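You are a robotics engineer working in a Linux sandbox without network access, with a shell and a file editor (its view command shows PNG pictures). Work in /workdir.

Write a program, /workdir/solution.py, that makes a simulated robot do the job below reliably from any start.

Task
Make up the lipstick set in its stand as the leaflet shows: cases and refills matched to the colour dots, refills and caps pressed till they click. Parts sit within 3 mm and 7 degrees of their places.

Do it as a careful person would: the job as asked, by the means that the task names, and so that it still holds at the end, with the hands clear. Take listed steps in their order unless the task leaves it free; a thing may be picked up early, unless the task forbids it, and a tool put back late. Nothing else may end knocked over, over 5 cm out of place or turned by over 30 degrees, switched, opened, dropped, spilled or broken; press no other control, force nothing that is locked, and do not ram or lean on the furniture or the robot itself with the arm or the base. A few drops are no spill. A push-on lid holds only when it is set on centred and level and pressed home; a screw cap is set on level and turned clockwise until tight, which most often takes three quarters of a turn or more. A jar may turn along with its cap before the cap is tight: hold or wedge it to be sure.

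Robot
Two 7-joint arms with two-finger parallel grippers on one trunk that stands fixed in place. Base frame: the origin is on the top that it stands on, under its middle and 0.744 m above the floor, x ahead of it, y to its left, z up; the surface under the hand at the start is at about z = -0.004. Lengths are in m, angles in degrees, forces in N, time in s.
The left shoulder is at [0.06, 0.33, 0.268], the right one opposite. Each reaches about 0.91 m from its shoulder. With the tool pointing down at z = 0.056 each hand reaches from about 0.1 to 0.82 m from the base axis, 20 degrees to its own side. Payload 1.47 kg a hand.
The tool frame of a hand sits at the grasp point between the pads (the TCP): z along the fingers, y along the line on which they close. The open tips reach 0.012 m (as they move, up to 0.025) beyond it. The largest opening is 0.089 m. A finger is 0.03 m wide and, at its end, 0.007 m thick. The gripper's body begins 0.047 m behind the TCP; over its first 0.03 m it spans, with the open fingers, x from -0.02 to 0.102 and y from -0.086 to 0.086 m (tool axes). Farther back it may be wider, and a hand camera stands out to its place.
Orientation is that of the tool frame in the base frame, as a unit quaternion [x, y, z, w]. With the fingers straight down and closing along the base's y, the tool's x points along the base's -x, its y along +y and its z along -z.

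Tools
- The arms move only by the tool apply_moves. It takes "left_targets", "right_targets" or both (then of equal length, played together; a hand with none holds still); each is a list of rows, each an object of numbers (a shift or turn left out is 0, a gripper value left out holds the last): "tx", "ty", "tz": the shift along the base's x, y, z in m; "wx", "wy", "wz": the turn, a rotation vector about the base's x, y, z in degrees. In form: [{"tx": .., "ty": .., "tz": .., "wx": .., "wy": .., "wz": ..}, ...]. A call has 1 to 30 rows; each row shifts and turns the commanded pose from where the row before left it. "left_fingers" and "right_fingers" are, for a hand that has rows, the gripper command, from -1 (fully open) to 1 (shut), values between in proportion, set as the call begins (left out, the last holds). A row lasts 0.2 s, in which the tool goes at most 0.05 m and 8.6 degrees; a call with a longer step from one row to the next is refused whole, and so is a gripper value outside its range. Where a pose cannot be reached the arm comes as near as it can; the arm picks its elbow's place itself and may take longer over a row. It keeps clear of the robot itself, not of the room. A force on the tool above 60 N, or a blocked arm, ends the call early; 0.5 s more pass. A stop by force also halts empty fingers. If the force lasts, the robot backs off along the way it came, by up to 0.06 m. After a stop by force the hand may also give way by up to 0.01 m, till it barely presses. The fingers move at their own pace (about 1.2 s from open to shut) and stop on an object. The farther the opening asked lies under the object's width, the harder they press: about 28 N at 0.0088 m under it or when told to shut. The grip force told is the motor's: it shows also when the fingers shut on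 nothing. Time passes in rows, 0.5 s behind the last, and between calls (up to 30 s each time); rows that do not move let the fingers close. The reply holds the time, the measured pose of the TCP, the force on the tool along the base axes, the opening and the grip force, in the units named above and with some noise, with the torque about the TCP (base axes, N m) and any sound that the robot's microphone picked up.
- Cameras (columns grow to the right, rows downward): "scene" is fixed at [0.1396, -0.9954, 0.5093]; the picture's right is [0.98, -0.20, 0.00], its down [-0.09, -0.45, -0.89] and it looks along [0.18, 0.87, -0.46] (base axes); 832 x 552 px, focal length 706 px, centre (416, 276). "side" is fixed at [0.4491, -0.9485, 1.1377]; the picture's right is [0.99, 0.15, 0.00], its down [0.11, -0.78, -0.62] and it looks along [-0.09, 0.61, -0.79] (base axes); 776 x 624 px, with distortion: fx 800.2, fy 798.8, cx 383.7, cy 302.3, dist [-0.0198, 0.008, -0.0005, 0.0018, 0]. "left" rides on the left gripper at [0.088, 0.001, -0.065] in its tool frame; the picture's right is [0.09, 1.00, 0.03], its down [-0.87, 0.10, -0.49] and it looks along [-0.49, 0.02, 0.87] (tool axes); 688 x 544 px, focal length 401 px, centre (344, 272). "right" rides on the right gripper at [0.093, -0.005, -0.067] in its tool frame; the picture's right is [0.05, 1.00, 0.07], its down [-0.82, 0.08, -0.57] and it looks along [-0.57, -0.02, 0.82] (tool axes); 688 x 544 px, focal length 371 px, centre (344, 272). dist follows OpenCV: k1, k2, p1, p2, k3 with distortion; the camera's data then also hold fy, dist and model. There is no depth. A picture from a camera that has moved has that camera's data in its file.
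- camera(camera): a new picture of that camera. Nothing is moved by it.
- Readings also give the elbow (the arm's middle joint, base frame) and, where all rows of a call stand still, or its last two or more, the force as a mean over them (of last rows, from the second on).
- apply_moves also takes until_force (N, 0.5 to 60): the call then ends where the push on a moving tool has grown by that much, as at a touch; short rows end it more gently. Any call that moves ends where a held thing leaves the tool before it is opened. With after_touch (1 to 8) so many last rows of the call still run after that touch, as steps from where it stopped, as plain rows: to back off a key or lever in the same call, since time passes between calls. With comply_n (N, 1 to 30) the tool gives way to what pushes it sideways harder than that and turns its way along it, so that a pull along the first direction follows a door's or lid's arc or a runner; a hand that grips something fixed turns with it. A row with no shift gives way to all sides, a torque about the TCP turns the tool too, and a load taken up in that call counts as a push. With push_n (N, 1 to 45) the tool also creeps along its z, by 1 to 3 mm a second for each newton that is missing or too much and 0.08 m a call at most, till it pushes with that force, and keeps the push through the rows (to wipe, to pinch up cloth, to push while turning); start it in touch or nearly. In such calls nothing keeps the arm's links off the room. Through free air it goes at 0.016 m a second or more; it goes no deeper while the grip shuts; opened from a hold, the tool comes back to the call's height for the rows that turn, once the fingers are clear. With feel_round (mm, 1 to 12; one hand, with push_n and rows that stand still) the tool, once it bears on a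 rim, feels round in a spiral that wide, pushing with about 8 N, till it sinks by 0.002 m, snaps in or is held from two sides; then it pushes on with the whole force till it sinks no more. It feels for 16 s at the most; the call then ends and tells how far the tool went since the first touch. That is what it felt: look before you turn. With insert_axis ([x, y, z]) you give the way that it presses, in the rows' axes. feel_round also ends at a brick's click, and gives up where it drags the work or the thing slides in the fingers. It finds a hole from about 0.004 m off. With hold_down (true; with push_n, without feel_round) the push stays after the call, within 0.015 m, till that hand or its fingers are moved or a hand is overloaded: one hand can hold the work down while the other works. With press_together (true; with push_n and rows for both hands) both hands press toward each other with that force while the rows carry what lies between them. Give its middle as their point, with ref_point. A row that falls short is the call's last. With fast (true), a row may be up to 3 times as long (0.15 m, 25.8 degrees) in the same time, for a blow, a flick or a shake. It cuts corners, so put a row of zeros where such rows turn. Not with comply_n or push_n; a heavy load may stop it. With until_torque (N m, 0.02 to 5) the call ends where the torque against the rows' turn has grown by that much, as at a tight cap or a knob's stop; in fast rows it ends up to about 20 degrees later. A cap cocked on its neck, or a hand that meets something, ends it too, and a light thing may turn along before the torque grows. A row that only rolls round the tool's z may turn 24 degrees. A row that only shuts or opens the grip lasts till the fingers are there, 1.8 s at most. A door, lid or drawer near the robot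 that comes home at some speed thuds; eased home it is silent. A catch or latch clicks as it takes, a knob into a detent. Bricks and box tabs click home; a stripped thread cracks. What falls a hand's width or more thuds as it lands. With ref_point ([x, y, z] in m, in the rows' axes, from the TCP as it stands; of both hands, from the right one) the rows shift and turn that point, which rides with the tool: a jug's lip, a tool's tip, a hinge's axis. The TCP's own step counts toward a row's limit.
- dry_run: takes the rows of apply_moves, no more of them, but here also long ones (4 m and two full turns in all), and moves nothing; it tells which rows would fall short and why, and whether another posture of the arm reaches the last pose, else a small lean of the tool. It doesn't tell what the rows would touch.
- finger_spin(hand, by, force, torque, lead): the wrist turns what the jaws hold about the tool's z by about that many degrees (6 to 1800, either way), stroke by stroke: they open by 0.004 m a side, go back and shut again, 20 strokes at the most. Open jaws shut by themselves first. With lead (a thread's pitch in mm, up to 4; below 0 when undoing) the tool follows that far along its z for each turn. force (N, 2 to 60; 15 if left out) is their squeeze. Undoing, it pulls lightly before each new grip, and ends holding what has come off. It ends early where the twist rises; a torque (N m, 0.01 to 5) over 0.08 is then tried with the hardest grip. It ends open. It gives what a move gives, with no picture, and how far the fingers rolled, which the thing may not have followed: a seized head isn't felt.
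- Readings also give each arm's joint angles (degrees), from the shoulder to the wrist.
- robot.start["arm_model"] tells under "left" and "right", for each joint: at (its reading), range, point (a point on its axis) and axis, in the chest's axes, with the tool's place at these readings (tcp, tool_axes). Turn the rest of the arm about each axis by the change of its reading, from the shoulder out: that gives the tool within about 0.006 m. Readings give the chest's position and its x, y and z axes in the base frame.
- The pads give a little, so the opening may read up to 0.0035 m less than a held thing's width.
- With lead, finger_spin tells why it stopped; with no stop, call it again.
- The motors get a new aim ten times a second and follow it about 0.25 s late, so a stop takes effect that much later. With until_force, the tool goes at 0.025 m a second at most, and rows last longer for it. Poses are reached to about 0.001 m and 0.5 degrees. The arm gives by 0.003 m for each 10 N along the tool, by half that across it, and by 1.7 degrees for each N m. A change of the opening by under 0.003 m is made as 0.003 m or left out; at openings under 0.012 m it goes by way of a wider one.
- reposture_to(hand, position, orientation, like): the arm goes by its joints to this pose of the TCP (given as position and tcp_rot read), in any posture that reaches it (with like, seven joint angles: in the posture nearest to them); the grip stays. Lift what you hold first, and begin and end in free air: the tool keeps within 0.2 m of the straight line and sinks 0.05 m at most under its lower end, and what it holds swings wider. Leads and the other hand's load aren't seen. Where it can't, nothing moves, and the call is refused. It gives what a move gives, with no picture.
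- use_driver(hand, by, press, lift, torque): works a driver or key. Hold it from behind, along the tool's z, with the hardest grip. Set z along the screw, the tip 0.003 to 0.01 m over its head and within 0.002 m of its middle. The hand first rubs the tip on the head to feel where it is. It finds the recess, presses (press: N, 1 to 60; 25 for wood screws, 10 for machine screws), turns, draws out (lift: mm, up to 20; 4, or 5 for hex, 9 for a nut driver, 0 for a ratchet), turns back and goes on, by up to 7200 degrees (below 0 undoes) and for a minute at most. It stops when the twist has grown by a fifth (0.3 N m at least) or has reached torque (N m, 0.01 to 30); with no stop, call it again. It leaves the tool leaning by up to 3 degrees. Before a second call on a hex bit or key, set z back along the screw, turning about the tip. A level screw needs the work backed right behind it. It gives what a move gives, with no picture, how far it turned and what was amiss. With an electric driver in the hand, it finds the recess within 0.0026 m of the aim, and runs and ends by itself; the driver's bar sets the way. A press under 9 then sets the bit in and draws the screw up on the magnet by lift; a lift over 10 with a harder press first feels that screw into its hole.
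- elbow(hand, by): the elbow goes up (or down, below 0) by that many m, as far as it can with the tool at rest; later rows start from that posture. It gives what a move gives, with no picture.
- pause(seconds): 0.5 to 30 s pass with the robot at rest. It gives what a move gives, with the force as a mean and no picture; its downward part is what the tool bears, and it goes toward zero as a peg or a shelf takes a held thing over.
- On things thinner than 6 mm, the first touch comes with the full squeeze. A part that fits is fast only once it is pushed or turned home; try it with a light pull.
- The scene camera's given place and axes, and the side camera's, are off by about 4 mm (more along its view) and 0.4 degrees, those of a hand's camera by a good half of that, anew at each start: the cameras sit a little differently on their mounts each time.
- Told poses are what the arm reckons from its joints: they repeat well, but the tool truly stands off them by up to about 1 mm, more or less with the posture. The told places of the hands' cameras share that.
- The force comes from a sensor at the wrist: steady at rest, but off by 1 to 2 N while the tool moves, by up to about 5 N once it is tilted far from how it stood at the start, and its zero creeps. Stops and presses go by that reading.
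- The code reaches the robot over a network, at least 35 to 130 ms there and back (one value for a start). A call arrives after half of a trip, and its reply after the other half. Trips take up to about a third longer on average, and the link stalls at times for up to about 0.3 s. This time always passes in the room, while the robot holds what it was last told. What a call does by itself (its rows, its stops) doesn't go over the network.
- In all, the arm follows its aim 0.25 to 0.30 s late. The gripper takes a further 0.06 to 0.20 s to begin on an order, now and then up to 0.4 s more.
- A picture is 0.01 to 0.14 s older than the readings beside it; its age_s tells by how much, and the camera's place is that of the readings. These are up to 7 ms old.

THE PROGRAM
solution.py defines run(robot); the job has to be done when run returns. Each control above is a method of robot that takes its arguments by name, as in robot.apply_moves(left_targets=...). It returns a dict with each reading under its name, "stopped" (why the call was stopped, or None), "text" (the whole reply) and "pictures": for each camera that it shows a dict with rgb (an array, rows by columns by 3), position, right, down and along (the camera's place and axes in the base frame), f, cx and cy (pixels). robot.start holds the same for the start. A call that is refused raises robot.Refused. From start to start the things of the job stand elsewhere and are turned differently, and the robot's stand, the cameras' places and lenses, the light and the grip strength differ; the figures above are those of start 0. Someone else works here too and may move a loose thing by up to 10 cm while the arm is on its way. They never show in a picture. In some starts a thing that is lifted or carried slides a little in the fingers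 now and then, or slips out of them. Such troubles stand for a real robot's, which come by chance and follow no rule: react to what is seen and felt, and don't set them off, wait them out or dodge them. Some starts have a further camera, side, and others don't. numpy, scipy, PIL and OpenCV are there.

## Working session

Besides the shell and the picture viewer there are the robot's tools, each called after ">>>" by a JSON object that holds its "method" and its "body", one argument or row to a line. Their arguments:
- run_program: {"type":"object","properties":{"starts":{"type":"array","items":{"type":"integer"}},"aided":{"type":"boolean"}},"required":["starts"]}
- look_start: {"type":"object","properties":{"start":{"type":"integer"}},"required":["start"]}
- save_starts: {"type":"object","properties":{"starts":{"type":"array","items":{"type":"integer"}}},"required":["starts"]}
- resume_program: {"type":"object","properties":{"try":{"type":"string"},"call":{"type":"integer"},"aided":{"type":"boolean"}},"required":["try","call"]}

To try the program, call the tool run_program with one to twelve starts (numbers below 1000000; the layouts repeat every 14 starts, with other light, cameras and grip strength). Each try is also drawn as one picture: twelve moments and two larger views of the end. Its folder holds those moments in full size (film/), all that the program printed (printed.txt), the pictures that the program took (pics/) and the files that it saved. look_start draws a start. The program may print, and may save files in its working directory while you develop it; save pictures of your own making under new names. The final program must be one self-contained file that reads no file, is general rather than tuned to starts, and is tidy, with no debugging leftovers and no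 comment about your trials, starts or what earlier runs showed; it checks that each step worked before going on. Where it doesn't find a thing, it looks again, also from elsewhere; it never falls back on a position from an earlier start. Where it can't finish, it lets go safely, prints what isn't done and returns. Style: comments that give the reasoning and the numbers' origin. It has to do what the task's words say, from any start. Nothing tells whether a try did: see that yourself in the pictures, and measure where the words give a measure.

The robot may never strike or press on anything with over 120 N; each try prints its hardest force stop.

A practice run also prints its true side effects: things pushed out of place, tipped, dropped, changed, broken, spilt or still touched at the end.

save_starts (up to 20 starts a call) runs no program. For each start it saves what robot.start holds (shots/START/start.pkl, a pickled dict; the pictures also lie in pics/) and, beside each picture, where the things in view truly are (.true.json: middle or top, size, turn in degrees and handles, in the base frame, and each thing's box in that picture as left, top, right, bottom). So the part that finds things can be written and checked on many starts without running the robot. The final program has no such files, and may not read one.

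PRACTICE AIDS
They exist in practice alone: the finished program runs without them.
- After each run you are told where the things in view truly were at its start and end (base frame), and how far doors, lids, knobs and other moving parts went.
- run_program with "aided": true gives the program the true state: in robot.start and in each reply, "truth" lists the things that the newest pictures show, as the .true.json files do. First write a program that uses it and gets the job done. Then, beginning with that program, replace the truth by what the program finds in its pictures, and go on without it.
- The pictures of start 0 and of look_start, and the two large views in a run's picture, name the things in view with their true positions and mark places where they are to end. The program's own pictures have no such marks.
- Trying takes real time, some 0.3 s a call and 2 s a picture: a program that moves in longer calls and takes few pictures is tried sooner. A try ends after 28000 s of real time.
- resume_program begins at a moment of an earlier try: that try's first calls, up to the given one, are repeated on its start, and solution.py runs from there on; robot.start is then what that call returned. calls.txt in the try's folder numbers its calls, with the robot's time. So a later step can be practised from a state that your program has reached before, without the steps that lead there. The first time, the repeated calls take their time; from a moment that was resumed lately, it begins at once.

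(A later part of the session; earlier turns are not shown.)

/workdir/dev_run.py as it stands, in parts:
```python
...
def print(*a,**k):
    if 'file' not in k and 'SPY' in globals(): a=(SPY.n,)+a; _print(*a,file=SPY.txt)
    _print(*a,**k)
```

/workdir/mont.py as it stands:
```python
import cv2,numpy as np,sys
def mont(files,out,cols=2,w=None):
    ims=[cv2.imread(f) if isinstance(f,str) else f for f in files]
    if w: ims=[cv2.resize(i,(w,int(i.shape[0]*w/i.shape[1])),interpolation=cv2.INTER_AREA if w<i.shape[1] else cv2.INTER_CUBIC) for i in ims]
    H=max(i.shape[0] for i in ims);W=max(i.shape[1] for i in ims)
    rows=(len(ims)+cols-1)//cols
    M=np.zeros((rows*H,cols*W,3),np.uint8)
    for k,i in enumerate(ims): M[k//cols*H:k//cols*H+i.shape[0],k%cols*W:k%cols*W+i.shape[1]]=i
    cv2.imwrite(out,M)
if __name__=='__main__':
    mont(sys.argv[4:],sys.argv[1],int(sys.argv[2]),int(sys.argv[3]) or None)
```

View /workdir/o.png

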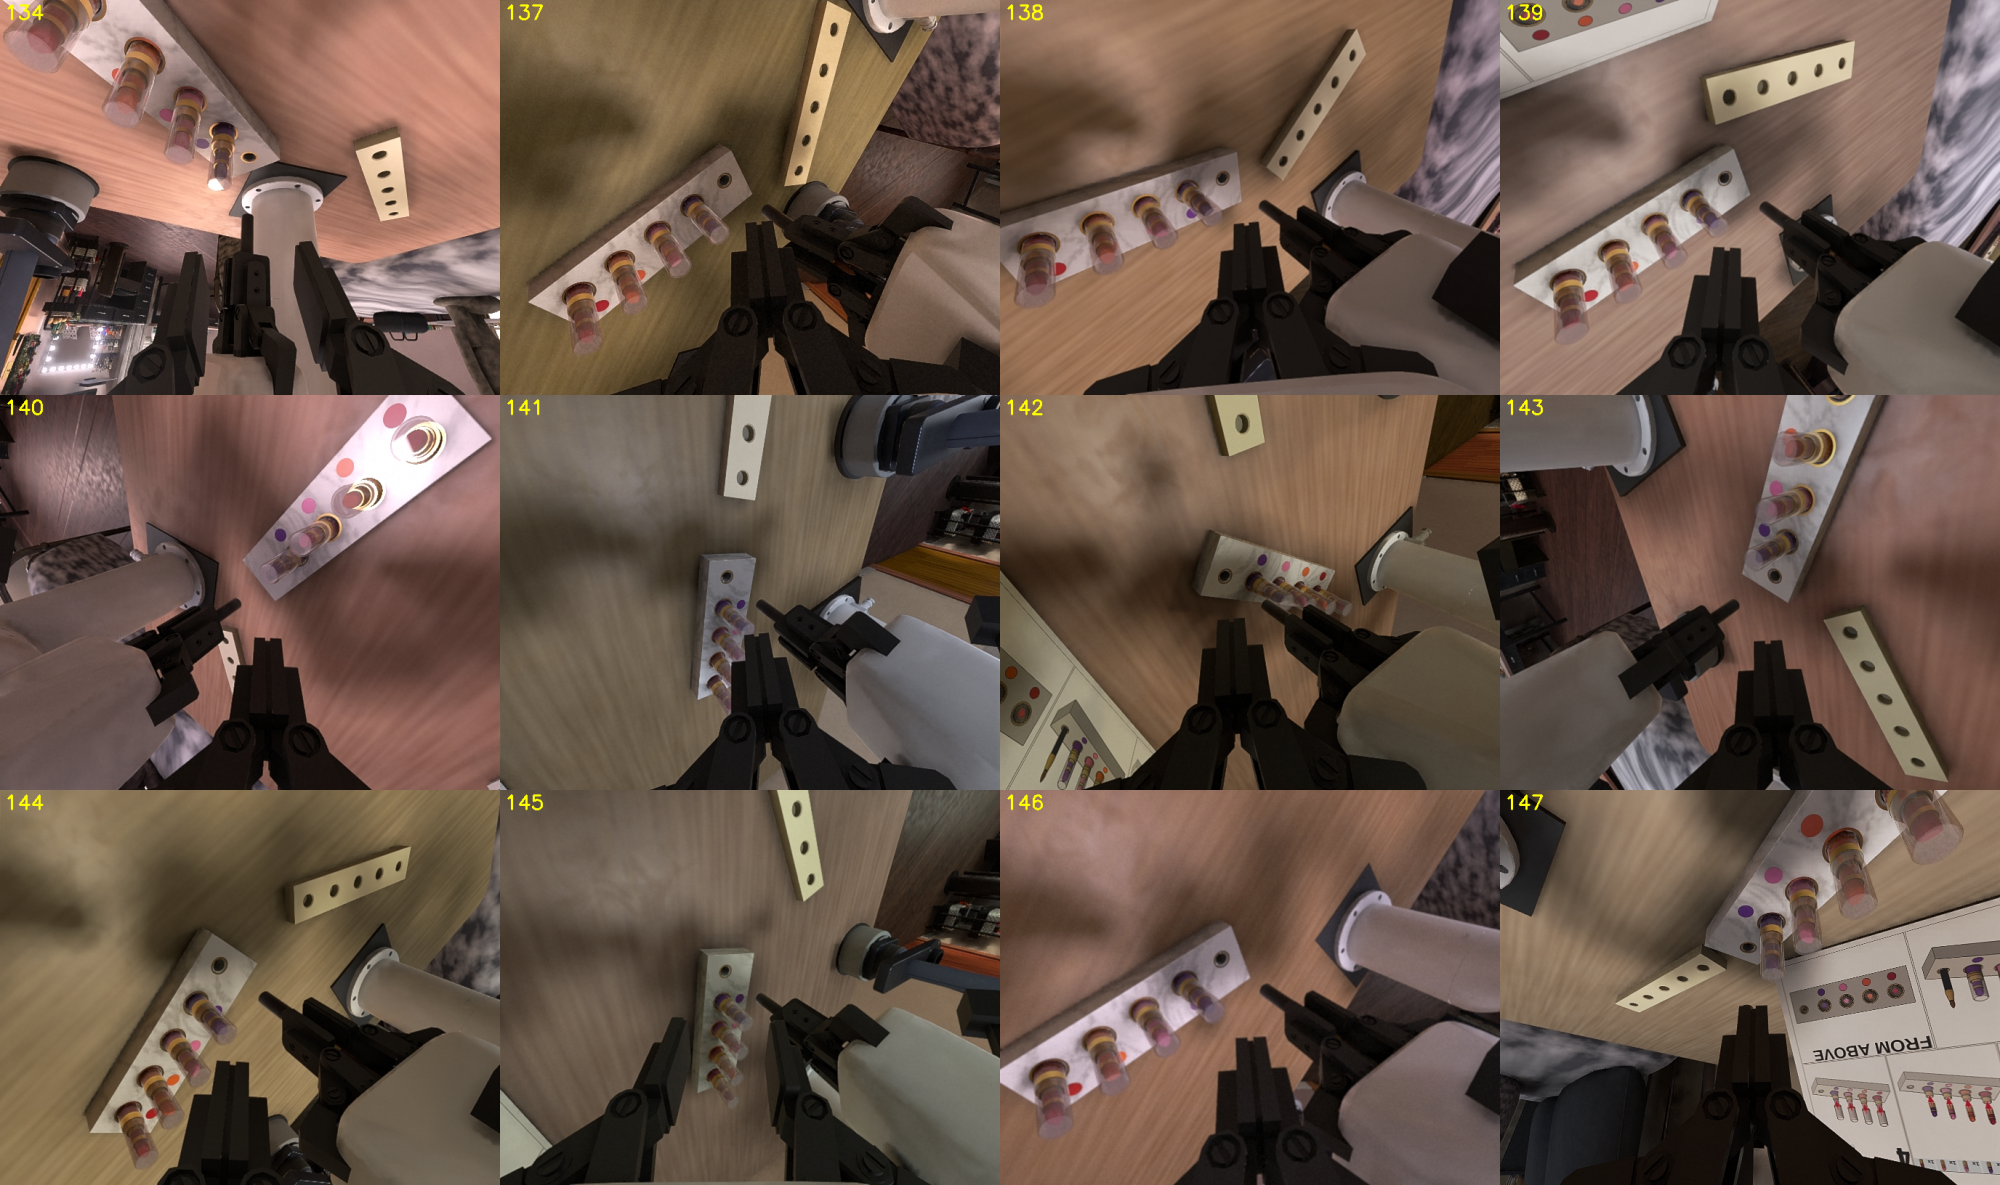

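View /workdir/runs/058_start145/film.png

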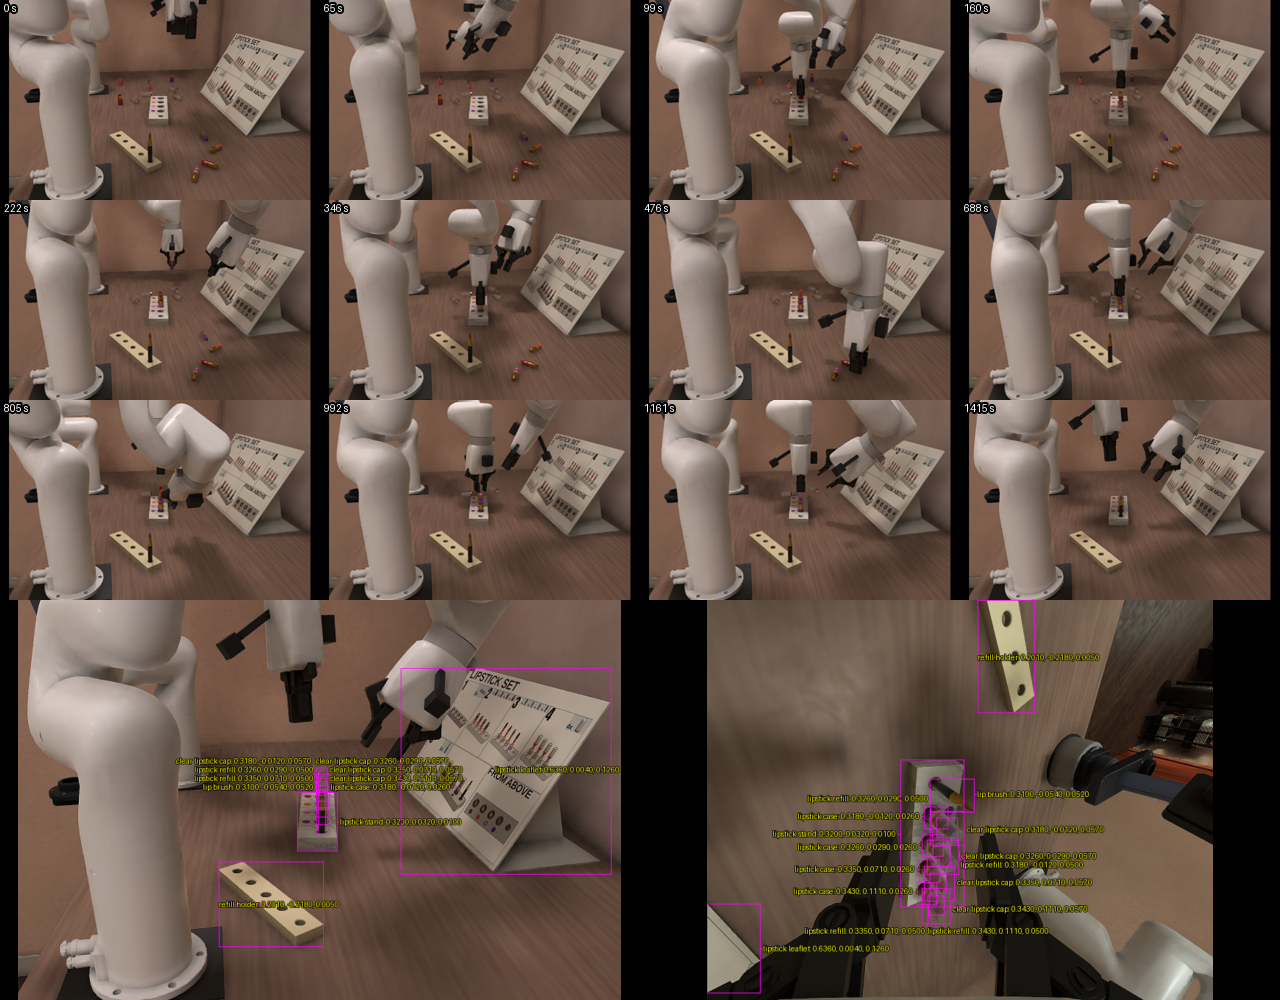

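>>> {"method": "run_program", "body": {
  "starts": [148,149,150,151,152,153,154,155,156,157,163,164]
}}

```text
start 148: the program ran to its end; ended at 1214 s after 771 calls; force stops 0; side effects: none; picture: runs/059_start148/film.png
truly, at the start (base frame, m): lipstick case middle [0.404, 0.213, 0.017], turned -66.0 degrees; lipstick case middle [0.082, 0.181, 0.017], turned 46.0 degrees; lipstick case middle [0.328, 0.069, 0.017], turned 150.0 degrees; lipstick case middle [0.256, 0.064, 0.017], turned 89.0 degrees; lip brush middle [0.089, -0.517, 0.049], turned -119.0 degrees; lipstick refill middle [0.293, -0.308, 0.003], turned 2.0 degrees; clear lipstick cap middle [0.412, 0.125, 0.008], turned 172.0 degrees; lipstick refill middle [0.389, -0.391, 0.003], turned -55.0 degrees; clear lipstick cap middle [0.383, -0.014, 0.008], turned -168.0 degrees; lipstick refill middle [0.316, -0.373, 0.003], turned -113.0 degrees; clear lipstick cap middle [0.235, 0.016, 0.008], turned 154.0 degrees; lipstick refill middle [0.212, -0.519, 0.003], turned 54.0 degrees; clear lipstick cap middle [0.153, 0.111, 0.008], turned 68.0 degrees; lipstick leaflet middle [0.531, -0.226, 0.123], turned -84.0 degrees; lipstick stand middle [0.218, -0.169, 0.01], turned -129.0 degrees
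truly, at the end (base frame, m): lipstick case middle [0.285, -0.106, 0.027], turned -76.0 degrees; lipstick case middle [0.257, -0.14, 0.027], turned -162.0 degrees; lipstick case middle [0.229, -0.174, 0.027], turned -56.0 degrees; lipstick case middle [0.202, -0.208, 0.027], turned 154.0 degrees; lip brush middle [0.173, -0.242, 0.054], turned 82.0 degrees; lipstick refill middle [0.285, -0.106, 0.052], turned 50.0 degrees; clear lipstick cap middle [0.285, -0.106, 0.06], turned -173.0 degrees; lipstick refill middle [0.257, -0.14, 0.052], turned 64.0 degrees; clear lipstick cap middle [0.257, -0.14, 0.06], turned -11.0 degrees; lipstick refill middle [0.229, -0.174, 0.052], turned 65.0 degrees; clear lipstick cap middle [0.229, -0.174, 0.06], turned 70.0 degrees; lipstick refill middle [0.202, -0.208, 0.052], turned 66.0 degrees; clear lipstick cap middle [0.202, -0.208, 0.06], turned -159.0 degrees; lipstick stand middle [0.224, -0.167, 0.01], turned -129.0 degrees; lipstick leaflet middle [0.531, -0.226, 0.123], turned -84.0 degrees; refill holder middle [0.147, -0.453, 0.005], turned -132.0 degrees
The set is complete.

start 149: the program ran to its end; ended at 1280 s after 743 calls; force stops 0; side effects: none; picture: runs/059_start149/film.png
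truly, at the start (base frame, m): lipstick case middle [0.017, 0.516, 0.021], turned 158.0 degrees; lipstick case middle [0.122, 0.611, 0.021], turned -30.0 degrees; lipstick case middle [0.056, 0.254, 0.021], turned 55.0 degrees; lipstick case middle [0.142, 0.485, 0.021], turned -140.0 degrees; lip brush middle [0.132, -0.225, 0.052], turned -130.0 degrees; lipstick refill middle [0.35, 0.012, 0.006], turned 121.0 degrees; clear lipstick cap middle [0.267, -0.026, 0.011], turned 117.0 degrees; lipstick refill middle [0.372, -0.099, 0.006], turned -90.0 degrees; clear lipstick cap middle [0.07, 0.535, 0.011], turned 145.0 degrees; lipstick refill middle [0.307, -0.092, 0.006], turned 57.0 degrees; clear lipstick cap middle [0.23, 0.427, 0.011], turned -109.0 degrees; lipstick refill middle [0.183, -0.02, 0.006], turned 96.0 degrees; clear lipstick cap middle [0.182, 0.435, 0.011], turned 49.0 degrees
truly, at the end (base frame, m): lipstick case middle [0.096, 0.186, 0.03], turned 178.0 degrees; lipstick case middle [0.13, 0.158, 0.03], turned -129.0 degrees; lipstick case middle [0.164, 0.13, 0.03], turned -47.0 degrees; lipstick case middle [0.198, 0.101, 0.03], turned -1.0 degrees; lip brush middle [0.233, 0.072, 0.057], turned -5.0 degrees; lipstick refill middle [0.096, 0.186, 0.056], turned 115.0 degrees; clear lipstick cap middle [0.096, 0.186, 0.063], turned -42.0 degrees; lipstick refill middle [0.13, 0.158, 0.056], turned -56.0 degrees; clear lipstick cap middle [0.13, 0.158, 0.063], turned -101.0 degrees; lipstick refill middle [0.164, 0.13, 0.056], turned 123.0 degrees; clear lipstick cap middle [0.164, 0.13, 0.063], turned -100.0 degrees; lipstick refill middle [0.198, 0.101, 0.056], turned -56.0 degrees; clear lipstick cap middle [0.198, 0.101, 0.063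], turned -84.0 degrees; lipstick stand middle [0.158, 0.124, 0.013], turned -40.0 degrees; lipstick leaflet middle [0.47, 0.273, 0.127], turned -79.0 degrees; refill holder middle [0.109, -0.141, 0.008], turned -75.0 degrees
Setback: no free pose for the right arm.
Setback: no free pose for the right arm.
Setback: no free pose for the right arm.
The set is complete.

start 150: the program ran to its end; ended at 1731 s after 1024 calls; force stops 0; side effects: none; picture: runs/059_start150/film.png
truly, at the start (base frame, m): lipstick case middle [0.143, 0.009, 0.014], turned -179.0 degrees; lipstick case middle [0.222, 0.009, 0.014], turned 38.0 degrees; lipstick case middle [0.337, 0.243, 0.014], turned 125.0 degrees; lipstick case middle [0.189, -0.035, 0.014], turned -5.0 degrees; lip brush middle [0.234, -0.536, 0.046], turned 33.0 degrees; lipstick refill middle [0.115, -0.187, 0.0], turned -41.0 degrees; clear lipstick cap middle [0.092, 0.195, 0.005], turned 3.0 degrees; lipstick refill middle [0.116, -0.258, 0.0], turned 96.0 degrees; clear lipstick cap middle [0.267, 0.194, 0.005], turned 99.0 degrees; lipstick refill middle [0.43, -0.018, 0.0], turned -114.0 degrees; clear lipstick cap middle [0.33, 0.032, 0.005], turned 107.0 degrees; lipstick refill middle [0.186, -0.32, 0.0], turned 140.0 degrees; clear lipstick cap middle [0.21, 0.068, 0.005], turned 28.0 degrees; lipstick stand middle [0.31, -0.193, 0.007], turned -110.0 degrees; lipstick leaflet middle [0.588, -0.203, 0.121], turned -101.0 degrees
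truly, at the end (base frame, m): lipstick case middle [0.349, -0.114, 0.024], turned -36.0 degrees; lipstick case middle [0.334, -0.155, 0.024], turned 170.0 degrees; lipstick case middle [0.318, -0.197, 0.024], turned -61.0 degrees; lipstick case middle [0.304, -0.239, 0.024], turned -69.0 degrees; lip brush middle [0.289, -0.28, 0.051], turned 73.0 degrees; lipstick refill middle [0.349, -0.114, 0.049], turned -122.0 degrees; clear lipstick cap middle [0.349, -0.114, 0.057], turned -169.0 degrees; lipstick refill middle [0.334, -0.155, 0.049], turned 72.0 degrees; clear lipstick cap middle [0.334, -0.155, 0.057], turned 116.0 degrees; lipstick refill middle [0.318, -0.197, 0.049], turned -128.0 degrees; clear lipstick cap middle [0.318, -0.197, 0.057], turned 69.0 degrees; lipstick refill middle [0.304, -0.239, 0.049], turned -109.0 degrees; clear lipstick cap middle [0.304, -0.239, 0.057], turned -123.0 degrees; lipstick leaflet middle [0.588, -0.203, 0.121], turned -101.0 degrees; refill holder middle [0.268, -0.456, 0.002], turned -113.0 degrees; lipstick stand middle [0.312, -0.193, 0.007], turned -110.0 degrees
Setback: the refill is not where it was seen before.
Setback: the refill slipped out of the left hand.
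Setback: the refill has shifted against the stand.
Setback: the refill has shifted against the stand.
Setback: the fingers missed the cap.
Setback: the cap did not click.
Setback: the cap did not click.
The set is complete.

start 151: the program ran to its end; ended at 1520 s after 958 calls; force stops 0; side effects: none; picture: runs/059_start151/film.png
truly, at the start (base frame, m): lipstick case middle [0.39, 0.202, 0.017], turned -164.0 degrees; lipstick case middle [0.455, 0.497, 0.017], turned -166.0 degrees; lipstick case middle [0.299, 0.309, 0.017], turned -149.0 degrees; lipstick case middle [0.349, 0.366, 0.017], turned 150.0 degrees; lip brush middle [0.129, -0.224, 0.048], turned 122.0 degrees; lipstick refill middle [0.215, -0.104, 0.003], turned -150.0 degrees; clear lipstick cap middle [0.521, 0.316, 0.008], turned 66.0 degrees; lipstick refill middle [0.376, -0.3, 0.003], turned -157.0 degrees; clear lipstick cap middle [0.309, 0.487, 0.008], turned 27.0 degrees; lipstick refill middle [0.275, -0.151, 0.003], turned -101.0 degrees; lipstick refill middle [0.243, -0.243, 0.003], turned 38.0 degrees; clear lipstick cap middle [0.343, 0.294, 0.008], turned -145.0 degrees; lipstick leaflet middle [0.593, 0.019, 0.124], turned -95.0 degrees; lipstick stand middle [0.249, 0.052, 0.009], turned -128.0 degrees
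truly, at the end (base frame, m): lipstick case middle [0.312, 0.12, 0.027], turned 158.0 degrees; lipstick case middle [0.285, 0.085, 0.027], turned 143.0 degrees; lipstick case middle [0.259, 0.05, 0.027], turned -142.0 degrees; lipstick case middle [0.233, 0.015, 0.027], turned -141.0 degrees; lip brush middle [0.207, -0.02, 0.053], turned 38.0 degrees; lipstick refill middle [0.312, 0.12, 0.051], turned 53.0 degrees; clear lipstick cap middle [0.312, 0.12, 0.059], turned -176.0 degrees; lipstick refill middle [0.285, 0.085, 0.051], turned -96.0 degrees; clear lipstick cap middle [0.285, 0.085, 0.059], turned -155.0 degrees; lipstick refill middle [0.259, 0.05, 0.051], turned -129.0 degrees; clear lipstick cap middle [0.259, 0.05, 0.059], turned -174.0 degrees; lipstick refill middle [0.233, 0.015, 0.051], turned -129.0 degrees; clear lipstick cap middle [0.233, 0.015, 0.059], turned 39.0 degrees; lipstick stand middle [0.254, 0.056, 0.009], turned -127.0 degrees; refill holder middle [0.105, -0.142, 0.005], turned -73.0 degrees; lipstick leaflet middle [0.593, 0.019, 0.124], turned -95.0 degrees
Setback: the cap does not go into its place.
Setback: the cap has shifted in the fingers.
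Setback: the cap is gone from its place.
Setback: the brush does not go into its place.
The set is complete.

start 152: the program ran to its end; ended at 1204 s after 727 calls; force stops 0; side effects: none; picture: runs/059_start152/film.png
truly, at the start (base frame, m): lipstick case middle [0.083, 0.136, 0.013], turned 26.0 degrees; lipstick case middle [0.143, 0.203, 0.013], turned 105.0 degrees; lipstick case middle [0.415, 0.202, 0.013], turned -117.0 degrees; lipstick case middle [0.31, 0.149, 0.013], turned 5.0 degrees; lip brush middle [0.32, -0.387, 0.045], turned 38.0 degrees; lipstick refill middle [0.1, -0.18, -0.001], turned 119.0 degrees; clear lipstick cap middle [0.339, -0.235, 0.003], turned -94.0 degrees; lipstick refill middle [0.18, -0.192, -0.001], turned -52.0 degrees; clear lipstick cap middle [0.263, 0.317, 0.003], turned 25.0 degrees; lipstick refill middle [0.164, -0.249, -0.001], turned 174.0 degrees; clear lipstick cap middle [0.212, 0.151, 0.003], turned 26.0 degrees; lipstick refill middle [0.428, -0.266, -0.001], turned 175.0 degrees; clear lipstick cap middle [0.26, 0.205, 0.003], turned 170.0 degrees; lipstick stand middle [0.333, -0.047, 0.005], turned -112.0 degrees; lipstick leaflet middle [0.602, -0.058, 0.119], turned -88.0 degrees; refill holder middle [0.287, -0.306, 0.0], turned -68.0 degrees
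truly, at the end (base frame, m): lipstick case middle [0.372, 0.031, 0.023], turned -10.0 degrees; lipstick case middle [0.356, -0.009, 0.023], turned -95.0 degrees; lipstick case middle [0.339, -0.051, 0.023], turned -78.0 degrees; lipstick case middle [0.323, -0.093, 0.023], turned -164.0 degrees; lip brush middle [0.306, -0.135, 0.049], turned 168.0 degrees; lipstick refill middle [0.372, 0.031, 0.048], turned 65.0 degrees; clear lipstick cap middle [0.372, 0.031, 0.055], turned -171.0 degrees; lipstick refill middle [0.356, -0.009, 0.048], turned 67.0 degrees; clear lipstick cap middle [0.356, -0.009, 0.055], turned 42.0 degrees; lipstick refill middle [0.339, -0.051, 0.048], turned -126.0 degrees; clear lipstick cap middle [0.339, -0.051, 0.055], turned 83.0 degrees; lipstick refill middle [0.323, -0.093, 0.048], turned -51.0 degrees; clear lipstick cap middle [0.323, -0.093, 0.055], turned 137.0 degrees; lipstick leaflet middle [0.602, -0.058, 0.119], turned -88.0 degrees; lipstick stand middle [0.333, -0.046, 0.005], turned -112.0 degrees; refill holder middle [0.287, -0.306, 0.0], turned -68.0 degrees
Setback: the case slipped out of the right hand.
Setback: the fingers missed the refill.
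The set is complete.

start 153: the program ran to its end; ended at 1142 s after 711 calls; force stops 0; side effects: none; picture: runs/059_start153/film.png
truly, at the start (base frame, m): lipstick case middle [0.105, 0.004, 0.017], turned 90.0 degrees; lipstick case middle [0.227, -0.215, 0.017], turned -128.0 degrees; lipstick case middle [0.472, 0.217, 0.017], turned -126.0 degrees; lipstick case middle [0.065, 0.048, 0.017], turned -153.0 degrees; lip brush middle [0.362, -0.415, 0.048], turned 145.0 degrees; lipstick refill middle [0.468, -0.323, 0.002], turned -123.0 degrees; clear lipstick cap middle [0.213, 0.127, 0.007], turned 125.0 degrees; lipstick refill middle [0.297, -0.301, 0.002], turned 174.0 degrees; clear lipstick cap middle [0.408, 0.247, 0.007], turned -136.0 degrees; lipstick refill middle [0.154, -0.481, 0.002], turned 116.0 degrees; clear lipstick cap middle [0.419, 0.152, 0.007], turned 75.0 degrees; lipstick refill middle [0.192, -0.284, 0.002], turned 133.0 degrees; clear lipstick cap middle [0.278, 0.302, 0.007], turned 63.0 degrees; lipstick stand middle [0.306, -0.114, 0.009], turned -89.0 degrees; lipstick leaflet middle [0.544, -0.061, 0.119], turned -90.0 degrees; refill holder middle [0.376, -0.33, 0.004], turned -99.0 degrees
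truly, at the end (base frame, m): lipstick case middle [0.312, -0.027, 0.026], turned -29.0 degrees; lipstick case middle [0.314, -0.072, 0.026], turned 68.0 degrees; lipstick case middle [0.314, -0.116, 0.026], turned -16.0 degrees; lipstick case middle [0.315, -0.16, 0.026], turned -76.0 degrees; lip brush middle [0.316, -0.204, 0.053], turned 176.0 degrees; lipstick refill middle [0.312, -0.027, 0.051], turned -28.0 degrees; clear lipstick cap middle [0.312, -0.027, 0.059], turned 75.0 degrees; lipstick refill middle [0.314, -0.072, 0.051], turned -105.0 degrees; clear lipstick cap middle [0.314, -0.072, 0.059], turned -180.0 degrees; lipstick refill middle [0.314, -0.116, 0.051], turned -90.0 degrees; clear lipstick cap middle [0.314, -0.116, 0.059], turned 108.0 degrees; lipstick refill middle [0.315, -0.16, 0.051], turned 90.0 degrees; clear lipstick cap middle [0.315, -0.16, 0.059], turned -41.0 degrees; lipstick stand middle [0.306, -0.114, 0.009], turned -89.0 degrees; lipstick leaflet middle [0.544, -0.061, 0.119], turned -90.0 degrees; refill holder middle [0.376, -0.33, 0.004], turned -99.0 degrees
Setback: the cap is gone from its place.
Setback: the brush is gone from its place.
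The set is complete.

start 154: the program ran to its end; ended at 1235 s after 747 calls; force stops 0; side effects: none; picture: runs/059_start154/film.png
truly, at the start (base frame, m): lipstick case middle [0.288, 0.032, 0.016], turned -119.0 degrees; lipstick case middle [0.145, 0.043, 0.016], turned 52.0 degrees; lipstick case middle [0.101, -0.001, 0.016], turned -144.0 degrees; lipstick case middle [0.057, 0.204, 0.016], turned -54.0 degrees; lip brush middle [0.258, -0.538, 0.046], turned 173.0 degrees; lipstick refill middle [0.355, -0.253, 0.003], turned 49.0 degrees; clear lipstick cap middle [0.242, -0.306, 0.007], turned -134.0 degrees; lipstick refill middle [0.301, -0.387, 0.003], turned 124.0 degrees; clear lipstick cap middle [0.332, 0.03, 0.007], turned 108.0 degrees; lipstick refill middle [0.128, -0.068, 0.003], turned 11.0 degrees; clear lipstick cap middle [0.196, 0.044, 0.007], turned -28.0 degrees; lipstick refill middle [0.41, -0.485, 0.003], turned 110.0 degrees; clear lipstick cap middle [0.235, 0.221, 0.007], turned 83.0 degrees; lipstick leaflet middle [0.615, -0.143, 0.12], turned -88.0 degrees; lipstick stand middle [0.276, -0.145, 0.008], turned -118.0 degrees; refill holder middle [0.221, -0.464, 0.004], turned -64.0 degrees
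truly, at the end (base frame, m): lipstick case middle [0.325, -0.074, 0.025], turned 20.0 degrees; lipstick case middle [0.305, -0.111, 0.025], turned -171.0 degrees; lipstick case middle [0.285, -0.149, 0.025], turned 62.0 degrees; lipstick case middle [0.265, -0.187, 0.025], turned 173.0 degrees; lip brush middle [0.246, -0.225, 0.051], turned -168.0 degrees; lipstick refill middle [0.325, -0.074, 0.049], turned -124.0 degrees; clear lipstick cap middle [0.325, -0.074, 0.056], turned -103.0 degrees; lipstick refill middle [0.305, -0.111, 0.049], turned 77.0 degrees; clear lipstick cap middle [0.305, -0.111, 0.056], turned 33.0 degrees; lipstick refill middle [0.285, -0.149, 0.049], turned -120.0 degrees; clear lipstick cap middle [0.285, -0.149, 0.056], turned -177.0 degrees; lipstick refill middle [0.265, -0.187, 0.049], turned -102.0 degrees; clear lipstick cap middle [0.265, -0.187, 0.056], turned 152.0 degrees; lipstick stand middle [0.28, -0.144, 0.008], turned -118.0 degrees; lipstick leaflet middle [0.615, -0.143, 0.12], turned -88.0 degrees; refill holder middle [0.221, -0.464, 0.004], turned -63.0 degrees
Setback: the fingers missed the cap.
Setback: the cap is gone from its place.
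The set is complete.

start 155: the program ran to its end; ended at 1177 s after 725 calls; force stops 0; side effects: none; picture: runs/059_start155/film.png
truly, at the start (base frame, m): lipstick case middle [0.362, 0.32, 0.011], turned 85.0 degrees; lipstick case middle [0.481, 0.532, 0.011], turned -65.0 degrees; lipstick case middle [0.35, 0.518, 0.011], turned 48.0 degrees; lipstick case middle [0.581, 0.405, 0.011], turned 74.0 degrees; lip brush middle [0.149, -0.156, 0.04], turned -34.0 degrees; lipstick refill middle [0.296, 0.007, -0.002], turned 101.0 degrees; clear lipstick cap middle [0.35, 0.011, 0.002], turned -32.0 degrees; lipstick refill middle [0.127, -0.218, -0.002], turned -140.0 degrees; clear lipstick cap middle [0.434, 0.388, 0.002], turned 145.0 degrees; lipstick refill middle [0.177, 0.118, -0.002], turned 88.0 degrees; clear lipstick cap middle [0.503, 0.361, 0.002], turned -90.0 degrees; lipstick refill middle [0.314, -0.191, -0.002], turned 68.0 degrees; clear lipstick cap middle [0.307, 0.433, 0.002], turned 25.0 degrees; lipstick leaflet middle [0.65, 0.112, 0.119], turned -107.0 degrees; lipstick stand middle [0.299, 0.166, 0.003], turned -114.0 degrees; refill holder middle [0.183, -0.082, -0.001], turned -115.0 degrees
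truly, at the end (base frame, m): lipstick case middle [0.342, 0.236, 0.02], turned 1.0 degrees; lipstick case middle [0.325, 0.199, 0.02], turned -163.0 degrees; lipstick case middle [0.307, 0.161, 0.02], turned -38.0 degrees; lipstick case middle [0.29, 0.123, 0.02], turned -10.0 degrees; lip brush middle [0.272, 0.085, 0.045], turned 137.0 degrees; lipstick refill middle [0.342, 0.236, 0.043], turned -84.0 degrees; clear lipstick cap middle [0.342, 0.236, 0.05], turned 51.0 degrees; lipstick refill middle [0.325, 0.199, 0.043], turned -114.0 degrees; clear lipstick cap middle [0.325, 0.199, 0.05], turned 98.0 degrees; lipstick refill middle [0.307, 0.161, 0.043], turned -106.0 degrees; clear lipstick cap middle [0.307, 0.161, 0.05], turned 48.0 degrees; lipstick refill middle [0.29, 0.123, 0.043], turned 50.0 degrees; clear lipstick cap middle [0.29, 0.123, 0.05], turned 170.0 degrees; lipstick stand middle [0.301, 0.165, 0.003], turned -115.0 degrees; refill holder middle [0.183, -0.082, -0.001], turned -115.0 degrees; lipstick leaflet middle [0.65, 0.112, 0.119], turned -107.0 degrees
Setback: the cap slipped out of the right hand.
Setback: the cap is gone from its place.
The set is complete.

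start 156: the program ran to its end; ended at 1471 s after 887 calls; force stops 0; side effects: none; picture: runs/059_start156/film.png
truly, at the start (base frame, m): lipstick case middle [0.437, 0.531, 0.015], turned 90.0 degrees; lipstick case middle [0.134, 0.205, 0.015], turned 147.0 degrees; lipstick case middle [0.322, 0.298, 0.015], turned -109.0 degrees; lipstick case middle [0.352, 0.262, 0.015], turned 16.0 degrees; lip brush middle [0.205, -0.205, 0.045], turned 175.0 degrees; lipstick refill middle [0.171, -0.113, 0.001], turned 121.0 degrees; clear lipstick cap middle [0.497, 0.295, 0.006], turned 112.0 degrees; lipstick refill middle [0.387, -0.068, 0.001], turned 153.0 degrees; clear lipstick cap middle [0.382, 0.227, 0.006], turned -163.0 degrees; lipstick refill middle [0.065, -0.092, 0.001], turned -77.0 degrees; clear lipstick cap middle [0.438, 0.304, 0.006], turned -90.0 degrees; lipstick refill middle [0.132, -0.042, 0.001], turned 35.0 degrees; clear lipstick cap middle [0.559, 0.38, 0.006], turned -6.0 degrees; lipstick leaflet middle [0.606, 0.041, 0.118], turned -110.0 degrees; lipstick stand middle [0.294, 0.128, 0.007], turned -57.0 degrees; refill holder middle [0.227, -0.125, 0.003], turned -105.0 degrees
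truly, at the end (base frame, m): lipstick case middle [0.262, 0.208, 0.024], turned -178.0 degrees; lipstick case middle [0.285, 0.173, 0.024], turned -14.0 degrees; lipstick case middle [0.308, 0.137, 0.024], turned 73.0 degrees; lipstick case middle [0.332, 0.102, 0.024], turned -71.0 degrees; lip brush middle [0.355, 0.065, 0.05], turned 134.0 degrees; lipstick refill middle [0.262, 0.208, 0.048], turned 95.0 degrees; clear lipstick cap middle [0.262, 0.208, 0.056], turned -148.0 degrees; lipstick refill middle [0.285, 0.173, 0.048], turned -57.0 degrees; clear lipstick cap middle [0.285, 0.173, 0.056], turned 63.0 degrees; lipstick refill middle [0.308, 0.137, 0.048], turned -86.0 degrees; clear lipstick cap middle [0.308, 0.137, 0.056], turned 60.0 degrees; lipstick refill middle [0.332, 0.102, 0.048], turned -87.0 degrees; clear lipstick cap middle [0.332, 0.102, 0.056], turned -150.0 degrees; lipstick leaflet middle [0.606, 0.041, 0.118], turned -110.0 degrees; lipstick stand middle [0.301, 0.134, 0.007], turned -57.0 degrees; refill holder middle [0.227, -0.125, 0.003], turned -105.0 degrees
Setback: the cap has shifted against the stand.
Setback: the cap does not touch the stand where it should.
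Setback: the cap has shifted against the stand.
The set is complete.

start 157: the program ran to its end; ended at 1215 s after 779 calls; force stops 0; side effects: none; picture: runs/059_start157/film.png
truly, at the start (base frame, m): lipstick case middle [0.313, 0.546, 0.011], turned 172.0 degrees; lipstick case middle [0.392, 0.582, 0.011], turned 121.0 degrees; lipstick case middle [0.417, 0.424, 0.011], turned -98.0 degrees; lipstick case middle [0.221, 0.389, 0.011], turned -97.0 degrees; lip brush middle [0.309, -0.144, 0.041], turned -23.0 degrees; lipstick refill middle [0.21, -0.017, -0.002], turned 179.0 degrees; clear lipstick cap middle [0.522, 0.517, 0.002], turned -45.0 degrees; lipstick refill middle [0.434, -0.058, -0.002], turned 6.0 degrees; clear lipstick cap middle [0.356, 0.336, 0.002], turned -102.0 degrees; lipstick refill middle [0.33, -0.225, -0.002], turned 100.0 degrees; clear lipstick cap middle [0.443, 0.639, 0.002], turned -127.0 degrees; lipstick refill middle [0.146, 0.164, -0.002], turned 152.0 degrees; clear lipstick cap middle [0.22, 0.44, 0.002], turned 16.0 degrees; lipstick leaflet middle [0.581, 0.153, 0.124], turned -87.0 degrees; refill holder middle [0.293, -0.063, -0.001], turned -79.0 degrees; lipstick stand middle [0.269, 0.164, 0.003], turned -131.0 degrees
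truly, at the end (base frame, m): lipstick case middle [0.334, 0.223, 0.02], turned 146.0 degrees; lipstick case middle [0.306, 0.191, 0.02], turned 65.0 degrees; lipstick case middle [0.279, 0.158, 0.02], turned -101.0 degrees; lipstick case middle [0.252, 0.127, 0.02], turned -48.0 degrees; lip brush middle [0.225, 0.094, 0.046], turned 56.0 degrees; lipstick refill middle [0.334, 0.223, 0.044], turned 36.0 degrees; clear lipstick cap middle [0.334, 0.223, 0.051], turned -13.0 degrees; lipstick refill middle [0.306, 0.191, 0.044], turned -127.0 degrees; clear lipstick cap middle [0.306, 0.191, 0.051], turned 20.0 degrees; lipstick refill middle [0.279, 0.158, 0.044], turned 48.0 degrees; clear lipstick cap middle [0.279, 0.158, 0.051], turned 16.0 degrees; lipstick refill middle [0.252, 0.127, 0.044], turned -145.0 degrees; clear lipstick cap middle [0.252, 0.127, 0.051], turned 110.0 degrees; lipstick stand middle [0.275, 0.165, 0.003], turned -130.0 degrees; refill holder middle [0.293, -0.063, -0.001], turned -79.0 degrees; lipstick leaflet middle [0.581, 0.153, 0.124], turned -87.0 degrees
The set is complete.

start 163: the program ran to its end; ended at 1329 s after 785 calls; force stops 0; side effects: none; picture: runs/059_start163/film.png
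truly, at the start (base frame, m): lipstick case middle [0.017, 0.516, 0.021], turned 158.0 degrees; lipstick case middle [0.122, 0.611, 0.021], turned -30.0 degrees; lipstick case middle [0.056, 0.254, 0.021], turned 55.0 degrees; lipstick case middle [0.142, 0.485, 0.021], turned -140.0 degrees; lip brush middle [0.132, -0.225, 0.052], turned -130.0 degrees; lipstick refill middle [0.35, 0.012, 0.006], turned 121.0 degrees; clear lipstick cap middle [0.267, -0.026, 0.011], turned 117.0 degrees; lipstick refill middle [0.372, -0.099, 0.006], turned -90.0 degrees; clear lipstick cap middle [0.07, 0.535, 0.011], turned 145.0 degrees; lipstick refill middle [0.307, -0.092, 0.006], turned 57.0 degrees; clear lipstick cap middle [0.23, 0.427, 0.011], turned -109.0 degrees; lipstick refill middle [0.183, -0.02, 0.006], turned 96.0 degrees; clear lipstick cap middle [0.182, 0.435, 0.011], turned 49.0 degrees
truly, at the end (base frame, m): lipstick case middle [0.094, 0.183, 0.03], turned 177.0 degrees; lipstick case middle [0.128, 0.154, 0.03], turned -24.0 degrees; lipstick case middle [0.162, 0.125, 0.03], turned 45.0 degrees; lipstick case middle [0.196, 0.095, 0.03], turned 179.0 degrees; lip brush middle [0.231, 0.067, 0.057], turned 115.0 degrees; lipstick refill middle [0.094, 0.183, 0.056], turned -141.0 degrees; clear lipstick cap middle [0.094, 0.183, 0.063], turned 132.0 degrees; lipstick refill middle [0.128, 0.154, 0.056], turned 127.0 degrees; clear lipstick cap middle [0.128, 0.154, 0.063], turned 94.0 degrees; lipstick refill middle [0.162, 0.125, 0.056], turned 126.0 degrees; clear lipstick cap middle [0.162, 0.125, 0.063], turned -115.0 degrees; lipstick refill middle [0.196, 0.095, 0.056], turned -43.0 degrees; clear lipstick cap middle [0.196, 0.095,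 0.063], turned -25.0 degrees; lipstick stand middle [0.156, 0.12, 0.013], turned -40.0 degrees; lipstick leaflet middle [0.47, 0.273, 0.127], turned -79.0 degrees; refill holder middle [0.109, -0.141, 0.008], turned -75.0 degrees
Setback: no free pose for the right arm.
Setback: no free pose for the right arm.
Setback: no free pose for the right arm.
Setback: the fingers missed the refill.
The set is complete.

start 164: the program ran to its end; ended at 1237 s after 728 calls; force stops 0; side effects: none; picture: runs/059_start164/film.png
truly, at the start (base frame, m): lipstick case middle [0.143, 0.009, 0.014], turned -179.0 degrees; lipstick case middle [0.222, 0.009, 0.014], turned 38.0 degrees; lipstick case middle [0.337, 0.243, 0.014], turned 125.0 degrees; lipstick case middle [0.189, -0.035, 0.014], turned -5.0 degrees; lip brush middle [0.234, -0.536, 0.046], turned 33.0 degrees; lipstick refill middle [0.115, -0.187, 0.0], turned -41.0 degrees; clear lipstick cap middle [0.092, 0.195, 0.005], turned 3.0 degrees; lipstick refill middle [0.116, -0.258, 0.0], turned 96.0 degrees; clear lipstick cap middle [0.267, 0.193, 0.005], turned 99.0 degrees; lipstick refill middle [0.43, -0.018, 0.0], turned -114.0 degrees; clear lipstick cap middle [0.33, 0.032, 0.005], turned 107.0 degrees; lipstick refill middle [0.185, -0.32, 0.0], turned 140.0 degrees; clear lipstick cap middle [0.21, 0.068, 0.005], turned 28.0 degrees; lipstick leaflet middle [0.588, -0.204, 0.121], turned -101.0 degrees; lipstick stand middle [0.31, -0.193, 0.007], turned -110.0 degrees
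truly, at the end (base frame, m): lipstick case middle [0.347, -0.115, 0.024], turned -36.0 degrees; lipstick case middle [0.332, -0.156, 0.024], turned 60.0 degrees; lipstick case middle [0.317, -0.198, 0.024], turned 135.0 degrees; lipstick case middle [0.302, -0.24, 0.024], turned 124.0 degrees; lip brush middle [0.288, -0.281, 0.051], turned 148.0 degrees; lipstick refill middle [0.347, -0.115, 0.049], turned -111.0 degrees; clear lipstick cap middle [0.347, -0.115, 0.057], turned -19.0 degrees; lipstick refill middle [0.332, -0.156, 0.049], turned 177.0 degrees; clear lipstick cap middle [0.332, -0.156, 0.057], turned 71.0 degrees; lipstick refill middle [0.317, -0.198, 0.049], turned -125.0 degrees; clear lipstick cap middle [0.317, -0.198, 0.057], turned 85.0 degrees; lipstick refill middle [0.302, -0.24, 0.049], turned -139.0 degrees; clear lipstick cap middle [0.302, -0.24, 0.057], turned -65.0 degrees; lipstick leaflet middle [0.588, -0.204, 0.121], turned -101.0 degrees; lipstick stand middle [0.311, -0.193, 0.007], turned -110.0 degrees; refill holder middle [0.268, -0.457, 0.002], turned -113.0 degrees
Setback: the fingers missed the refill.
Setback: the cap did not click.
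The set is complete.
```

```bash
cd /workdir && python - <<'E'
import numpy as np
D={148:((.224,-.167,-129),[(.285,-.106),(.257,-.14),(.229,-.174),(.202,-.208),(.173,-.242)]),
149:((.158,.124,-40),[(.096,.186),(.13,.158),(.164,.13),(.198,.101),(.233,.072)]),
150:((.312,-.193,-110),[(.349,-.114),(.334,-.155),(.318,-.197),(.304,-.239),(.289,-.28)]),
151:((.254,.056,-127),[(.312,.12),(.285,.085),(.259,.05),(.233,.015),(.207,-.02)]),
152:((.333,-.046,-112),[(.372,.031),(.356,-.009),(.339,-.051),(.323,-.093),(.306,-.135)]),
153:((.306,-.114,-89),[(.312,-.027),(.314,-.072),(.314,-.116),(.315,-.16),(.316,-.204)]),
154:((.28,-.144,-118),[(.325,-.074),(.305,-.111),(.285,-.149),(.265,-.187),(.246,-.225)]),
155:((.301,.165,-115),[(.342,.236),(.325,.199),(.307,.161),(.29,.123),(.272,.085)]),
156:((.301,.134,-57),[(.262,.208),(.285,.173),(.308,.137),(.332,.102),(.355,.065)]),
157:((.275,.165,-130),[(.334,.223),(.306,.191),(.279,.158),(.252,.127),(.225,.094)]),
163:((.156,.12,-40),[(.094,.183),(.128,.154),(.162,.125),(.196,.095),(.231,.067)]),
164:((.311,-.193,-110),[(.347,-.115),(.332,-.156),(.317,-.198),(.302,-.24),(.288,-.281)])}
S=np.array([(x,.008) for x in (-.084,-.041,.002,.045,.088)])
for k,((x,y,a),P) in D.items():
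    a=np.radians(a); R=np.array([[np.cos(a),-np.sin(a)],[np.sin(a),np.cos(a)]]); l=(np.array(P)-(x,y))@R
    s=(l[:,0]@S[:,0])/(S[:,0]@S[:,0]); print(k,round(s,3),(np.linalg.norm(l-s*S,axis=1)*1000).round(1))
import glob,cv2
from mont import mont
ims=[]
for r in sorted(glob.glob('runs/059_*')):
    F=sorted(glob.glob(r+'/pics/*.png'),key=lambda f:int(f.split('/')[-1].split('_')[0]))
    im=cv2.imread(F[-2]); cv2.putText(im,r[-3:],(6,26),0,.9,(0,255,255),2); ims.append(im)
mont(ims,'o.png',4,480)
E
cmp solution.py final_v2.py && cmp solution.py runs/059_start164/solution.py && echo same
grep -nE "open\(|pickle|truth|imwrite|np\.load|SPY|TODO|trial|practice|start [0-9]" solution.py; grep -n "print(" solution.py; cat runs/05[89]_*/printed.txt | sed 's/the \(cap\|case\|refill\|brush\)/X/; s/left\|right/H/' | sort | uniq -c; grep -l slipped runs/05[89]_*/printed.txt
```

```text
148 1.023 [0.8 0.5 0.3 0.6 0.7]
149 1.035 [0.8 0.9 1.3 1.2 0.2]
150 1.028 [0.7 1.2 1.3 0.3 0.9]
151 1.017 [0.7 0.8 0.6 0.4 0.5]
152 1.041 [1.8 0.9 0.9 0.5 1. ]
153 1.028 [0.9 0.6 0.3 0.1 0.4]
154 0.992 [1.2 1.4 1.2 1.1 0.2]
155 0.968 [0.7 1.3 1.  0.9 0.5]
156 0.991 [0.3 0.8 0.8 1.1 0.2]
157 0.98 [0.1 0.9 0.9 1.1 0.6]
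163 1.044 [0.3 0.6 1.  1.8 0.8]
164 1.027 [1.3 1.1 1.1 1.2 0.3]
same
2227:                print(f'The {kind.name} holds against a light pull, though no click was heard.')
2272:                print(f'Setback: {setback}.')
2308:                print(f'Setback: {setback}.')
2314:        print(f'Not done: {", ".join(undone)}.' if undone else 'The set is complete.')
2323:        print(f'The job is given up: {error}.')
      4 Setback: X did not click.
      5 Setback: X does not go into its place.
      1 Setback: X does not touch the stand where it should.
      6 Setback: X has shifted against the stand.
      1 Setback: X has shifted in the fingers.
      7 Setback: X is gone from its place.
      3 Setback: X is not where it was seen before.
      4 Setback: X slipped out of the H hand.
      6 Setback: no free pose for the H arm.
      9 Setback: the fingers missed X.
     24 The set is complete.
runs/058_start141/printed.txt
runs/059_start150/printed.txt
runs/059_start152/printed.txt
runs/059_start155/printed.txt
```

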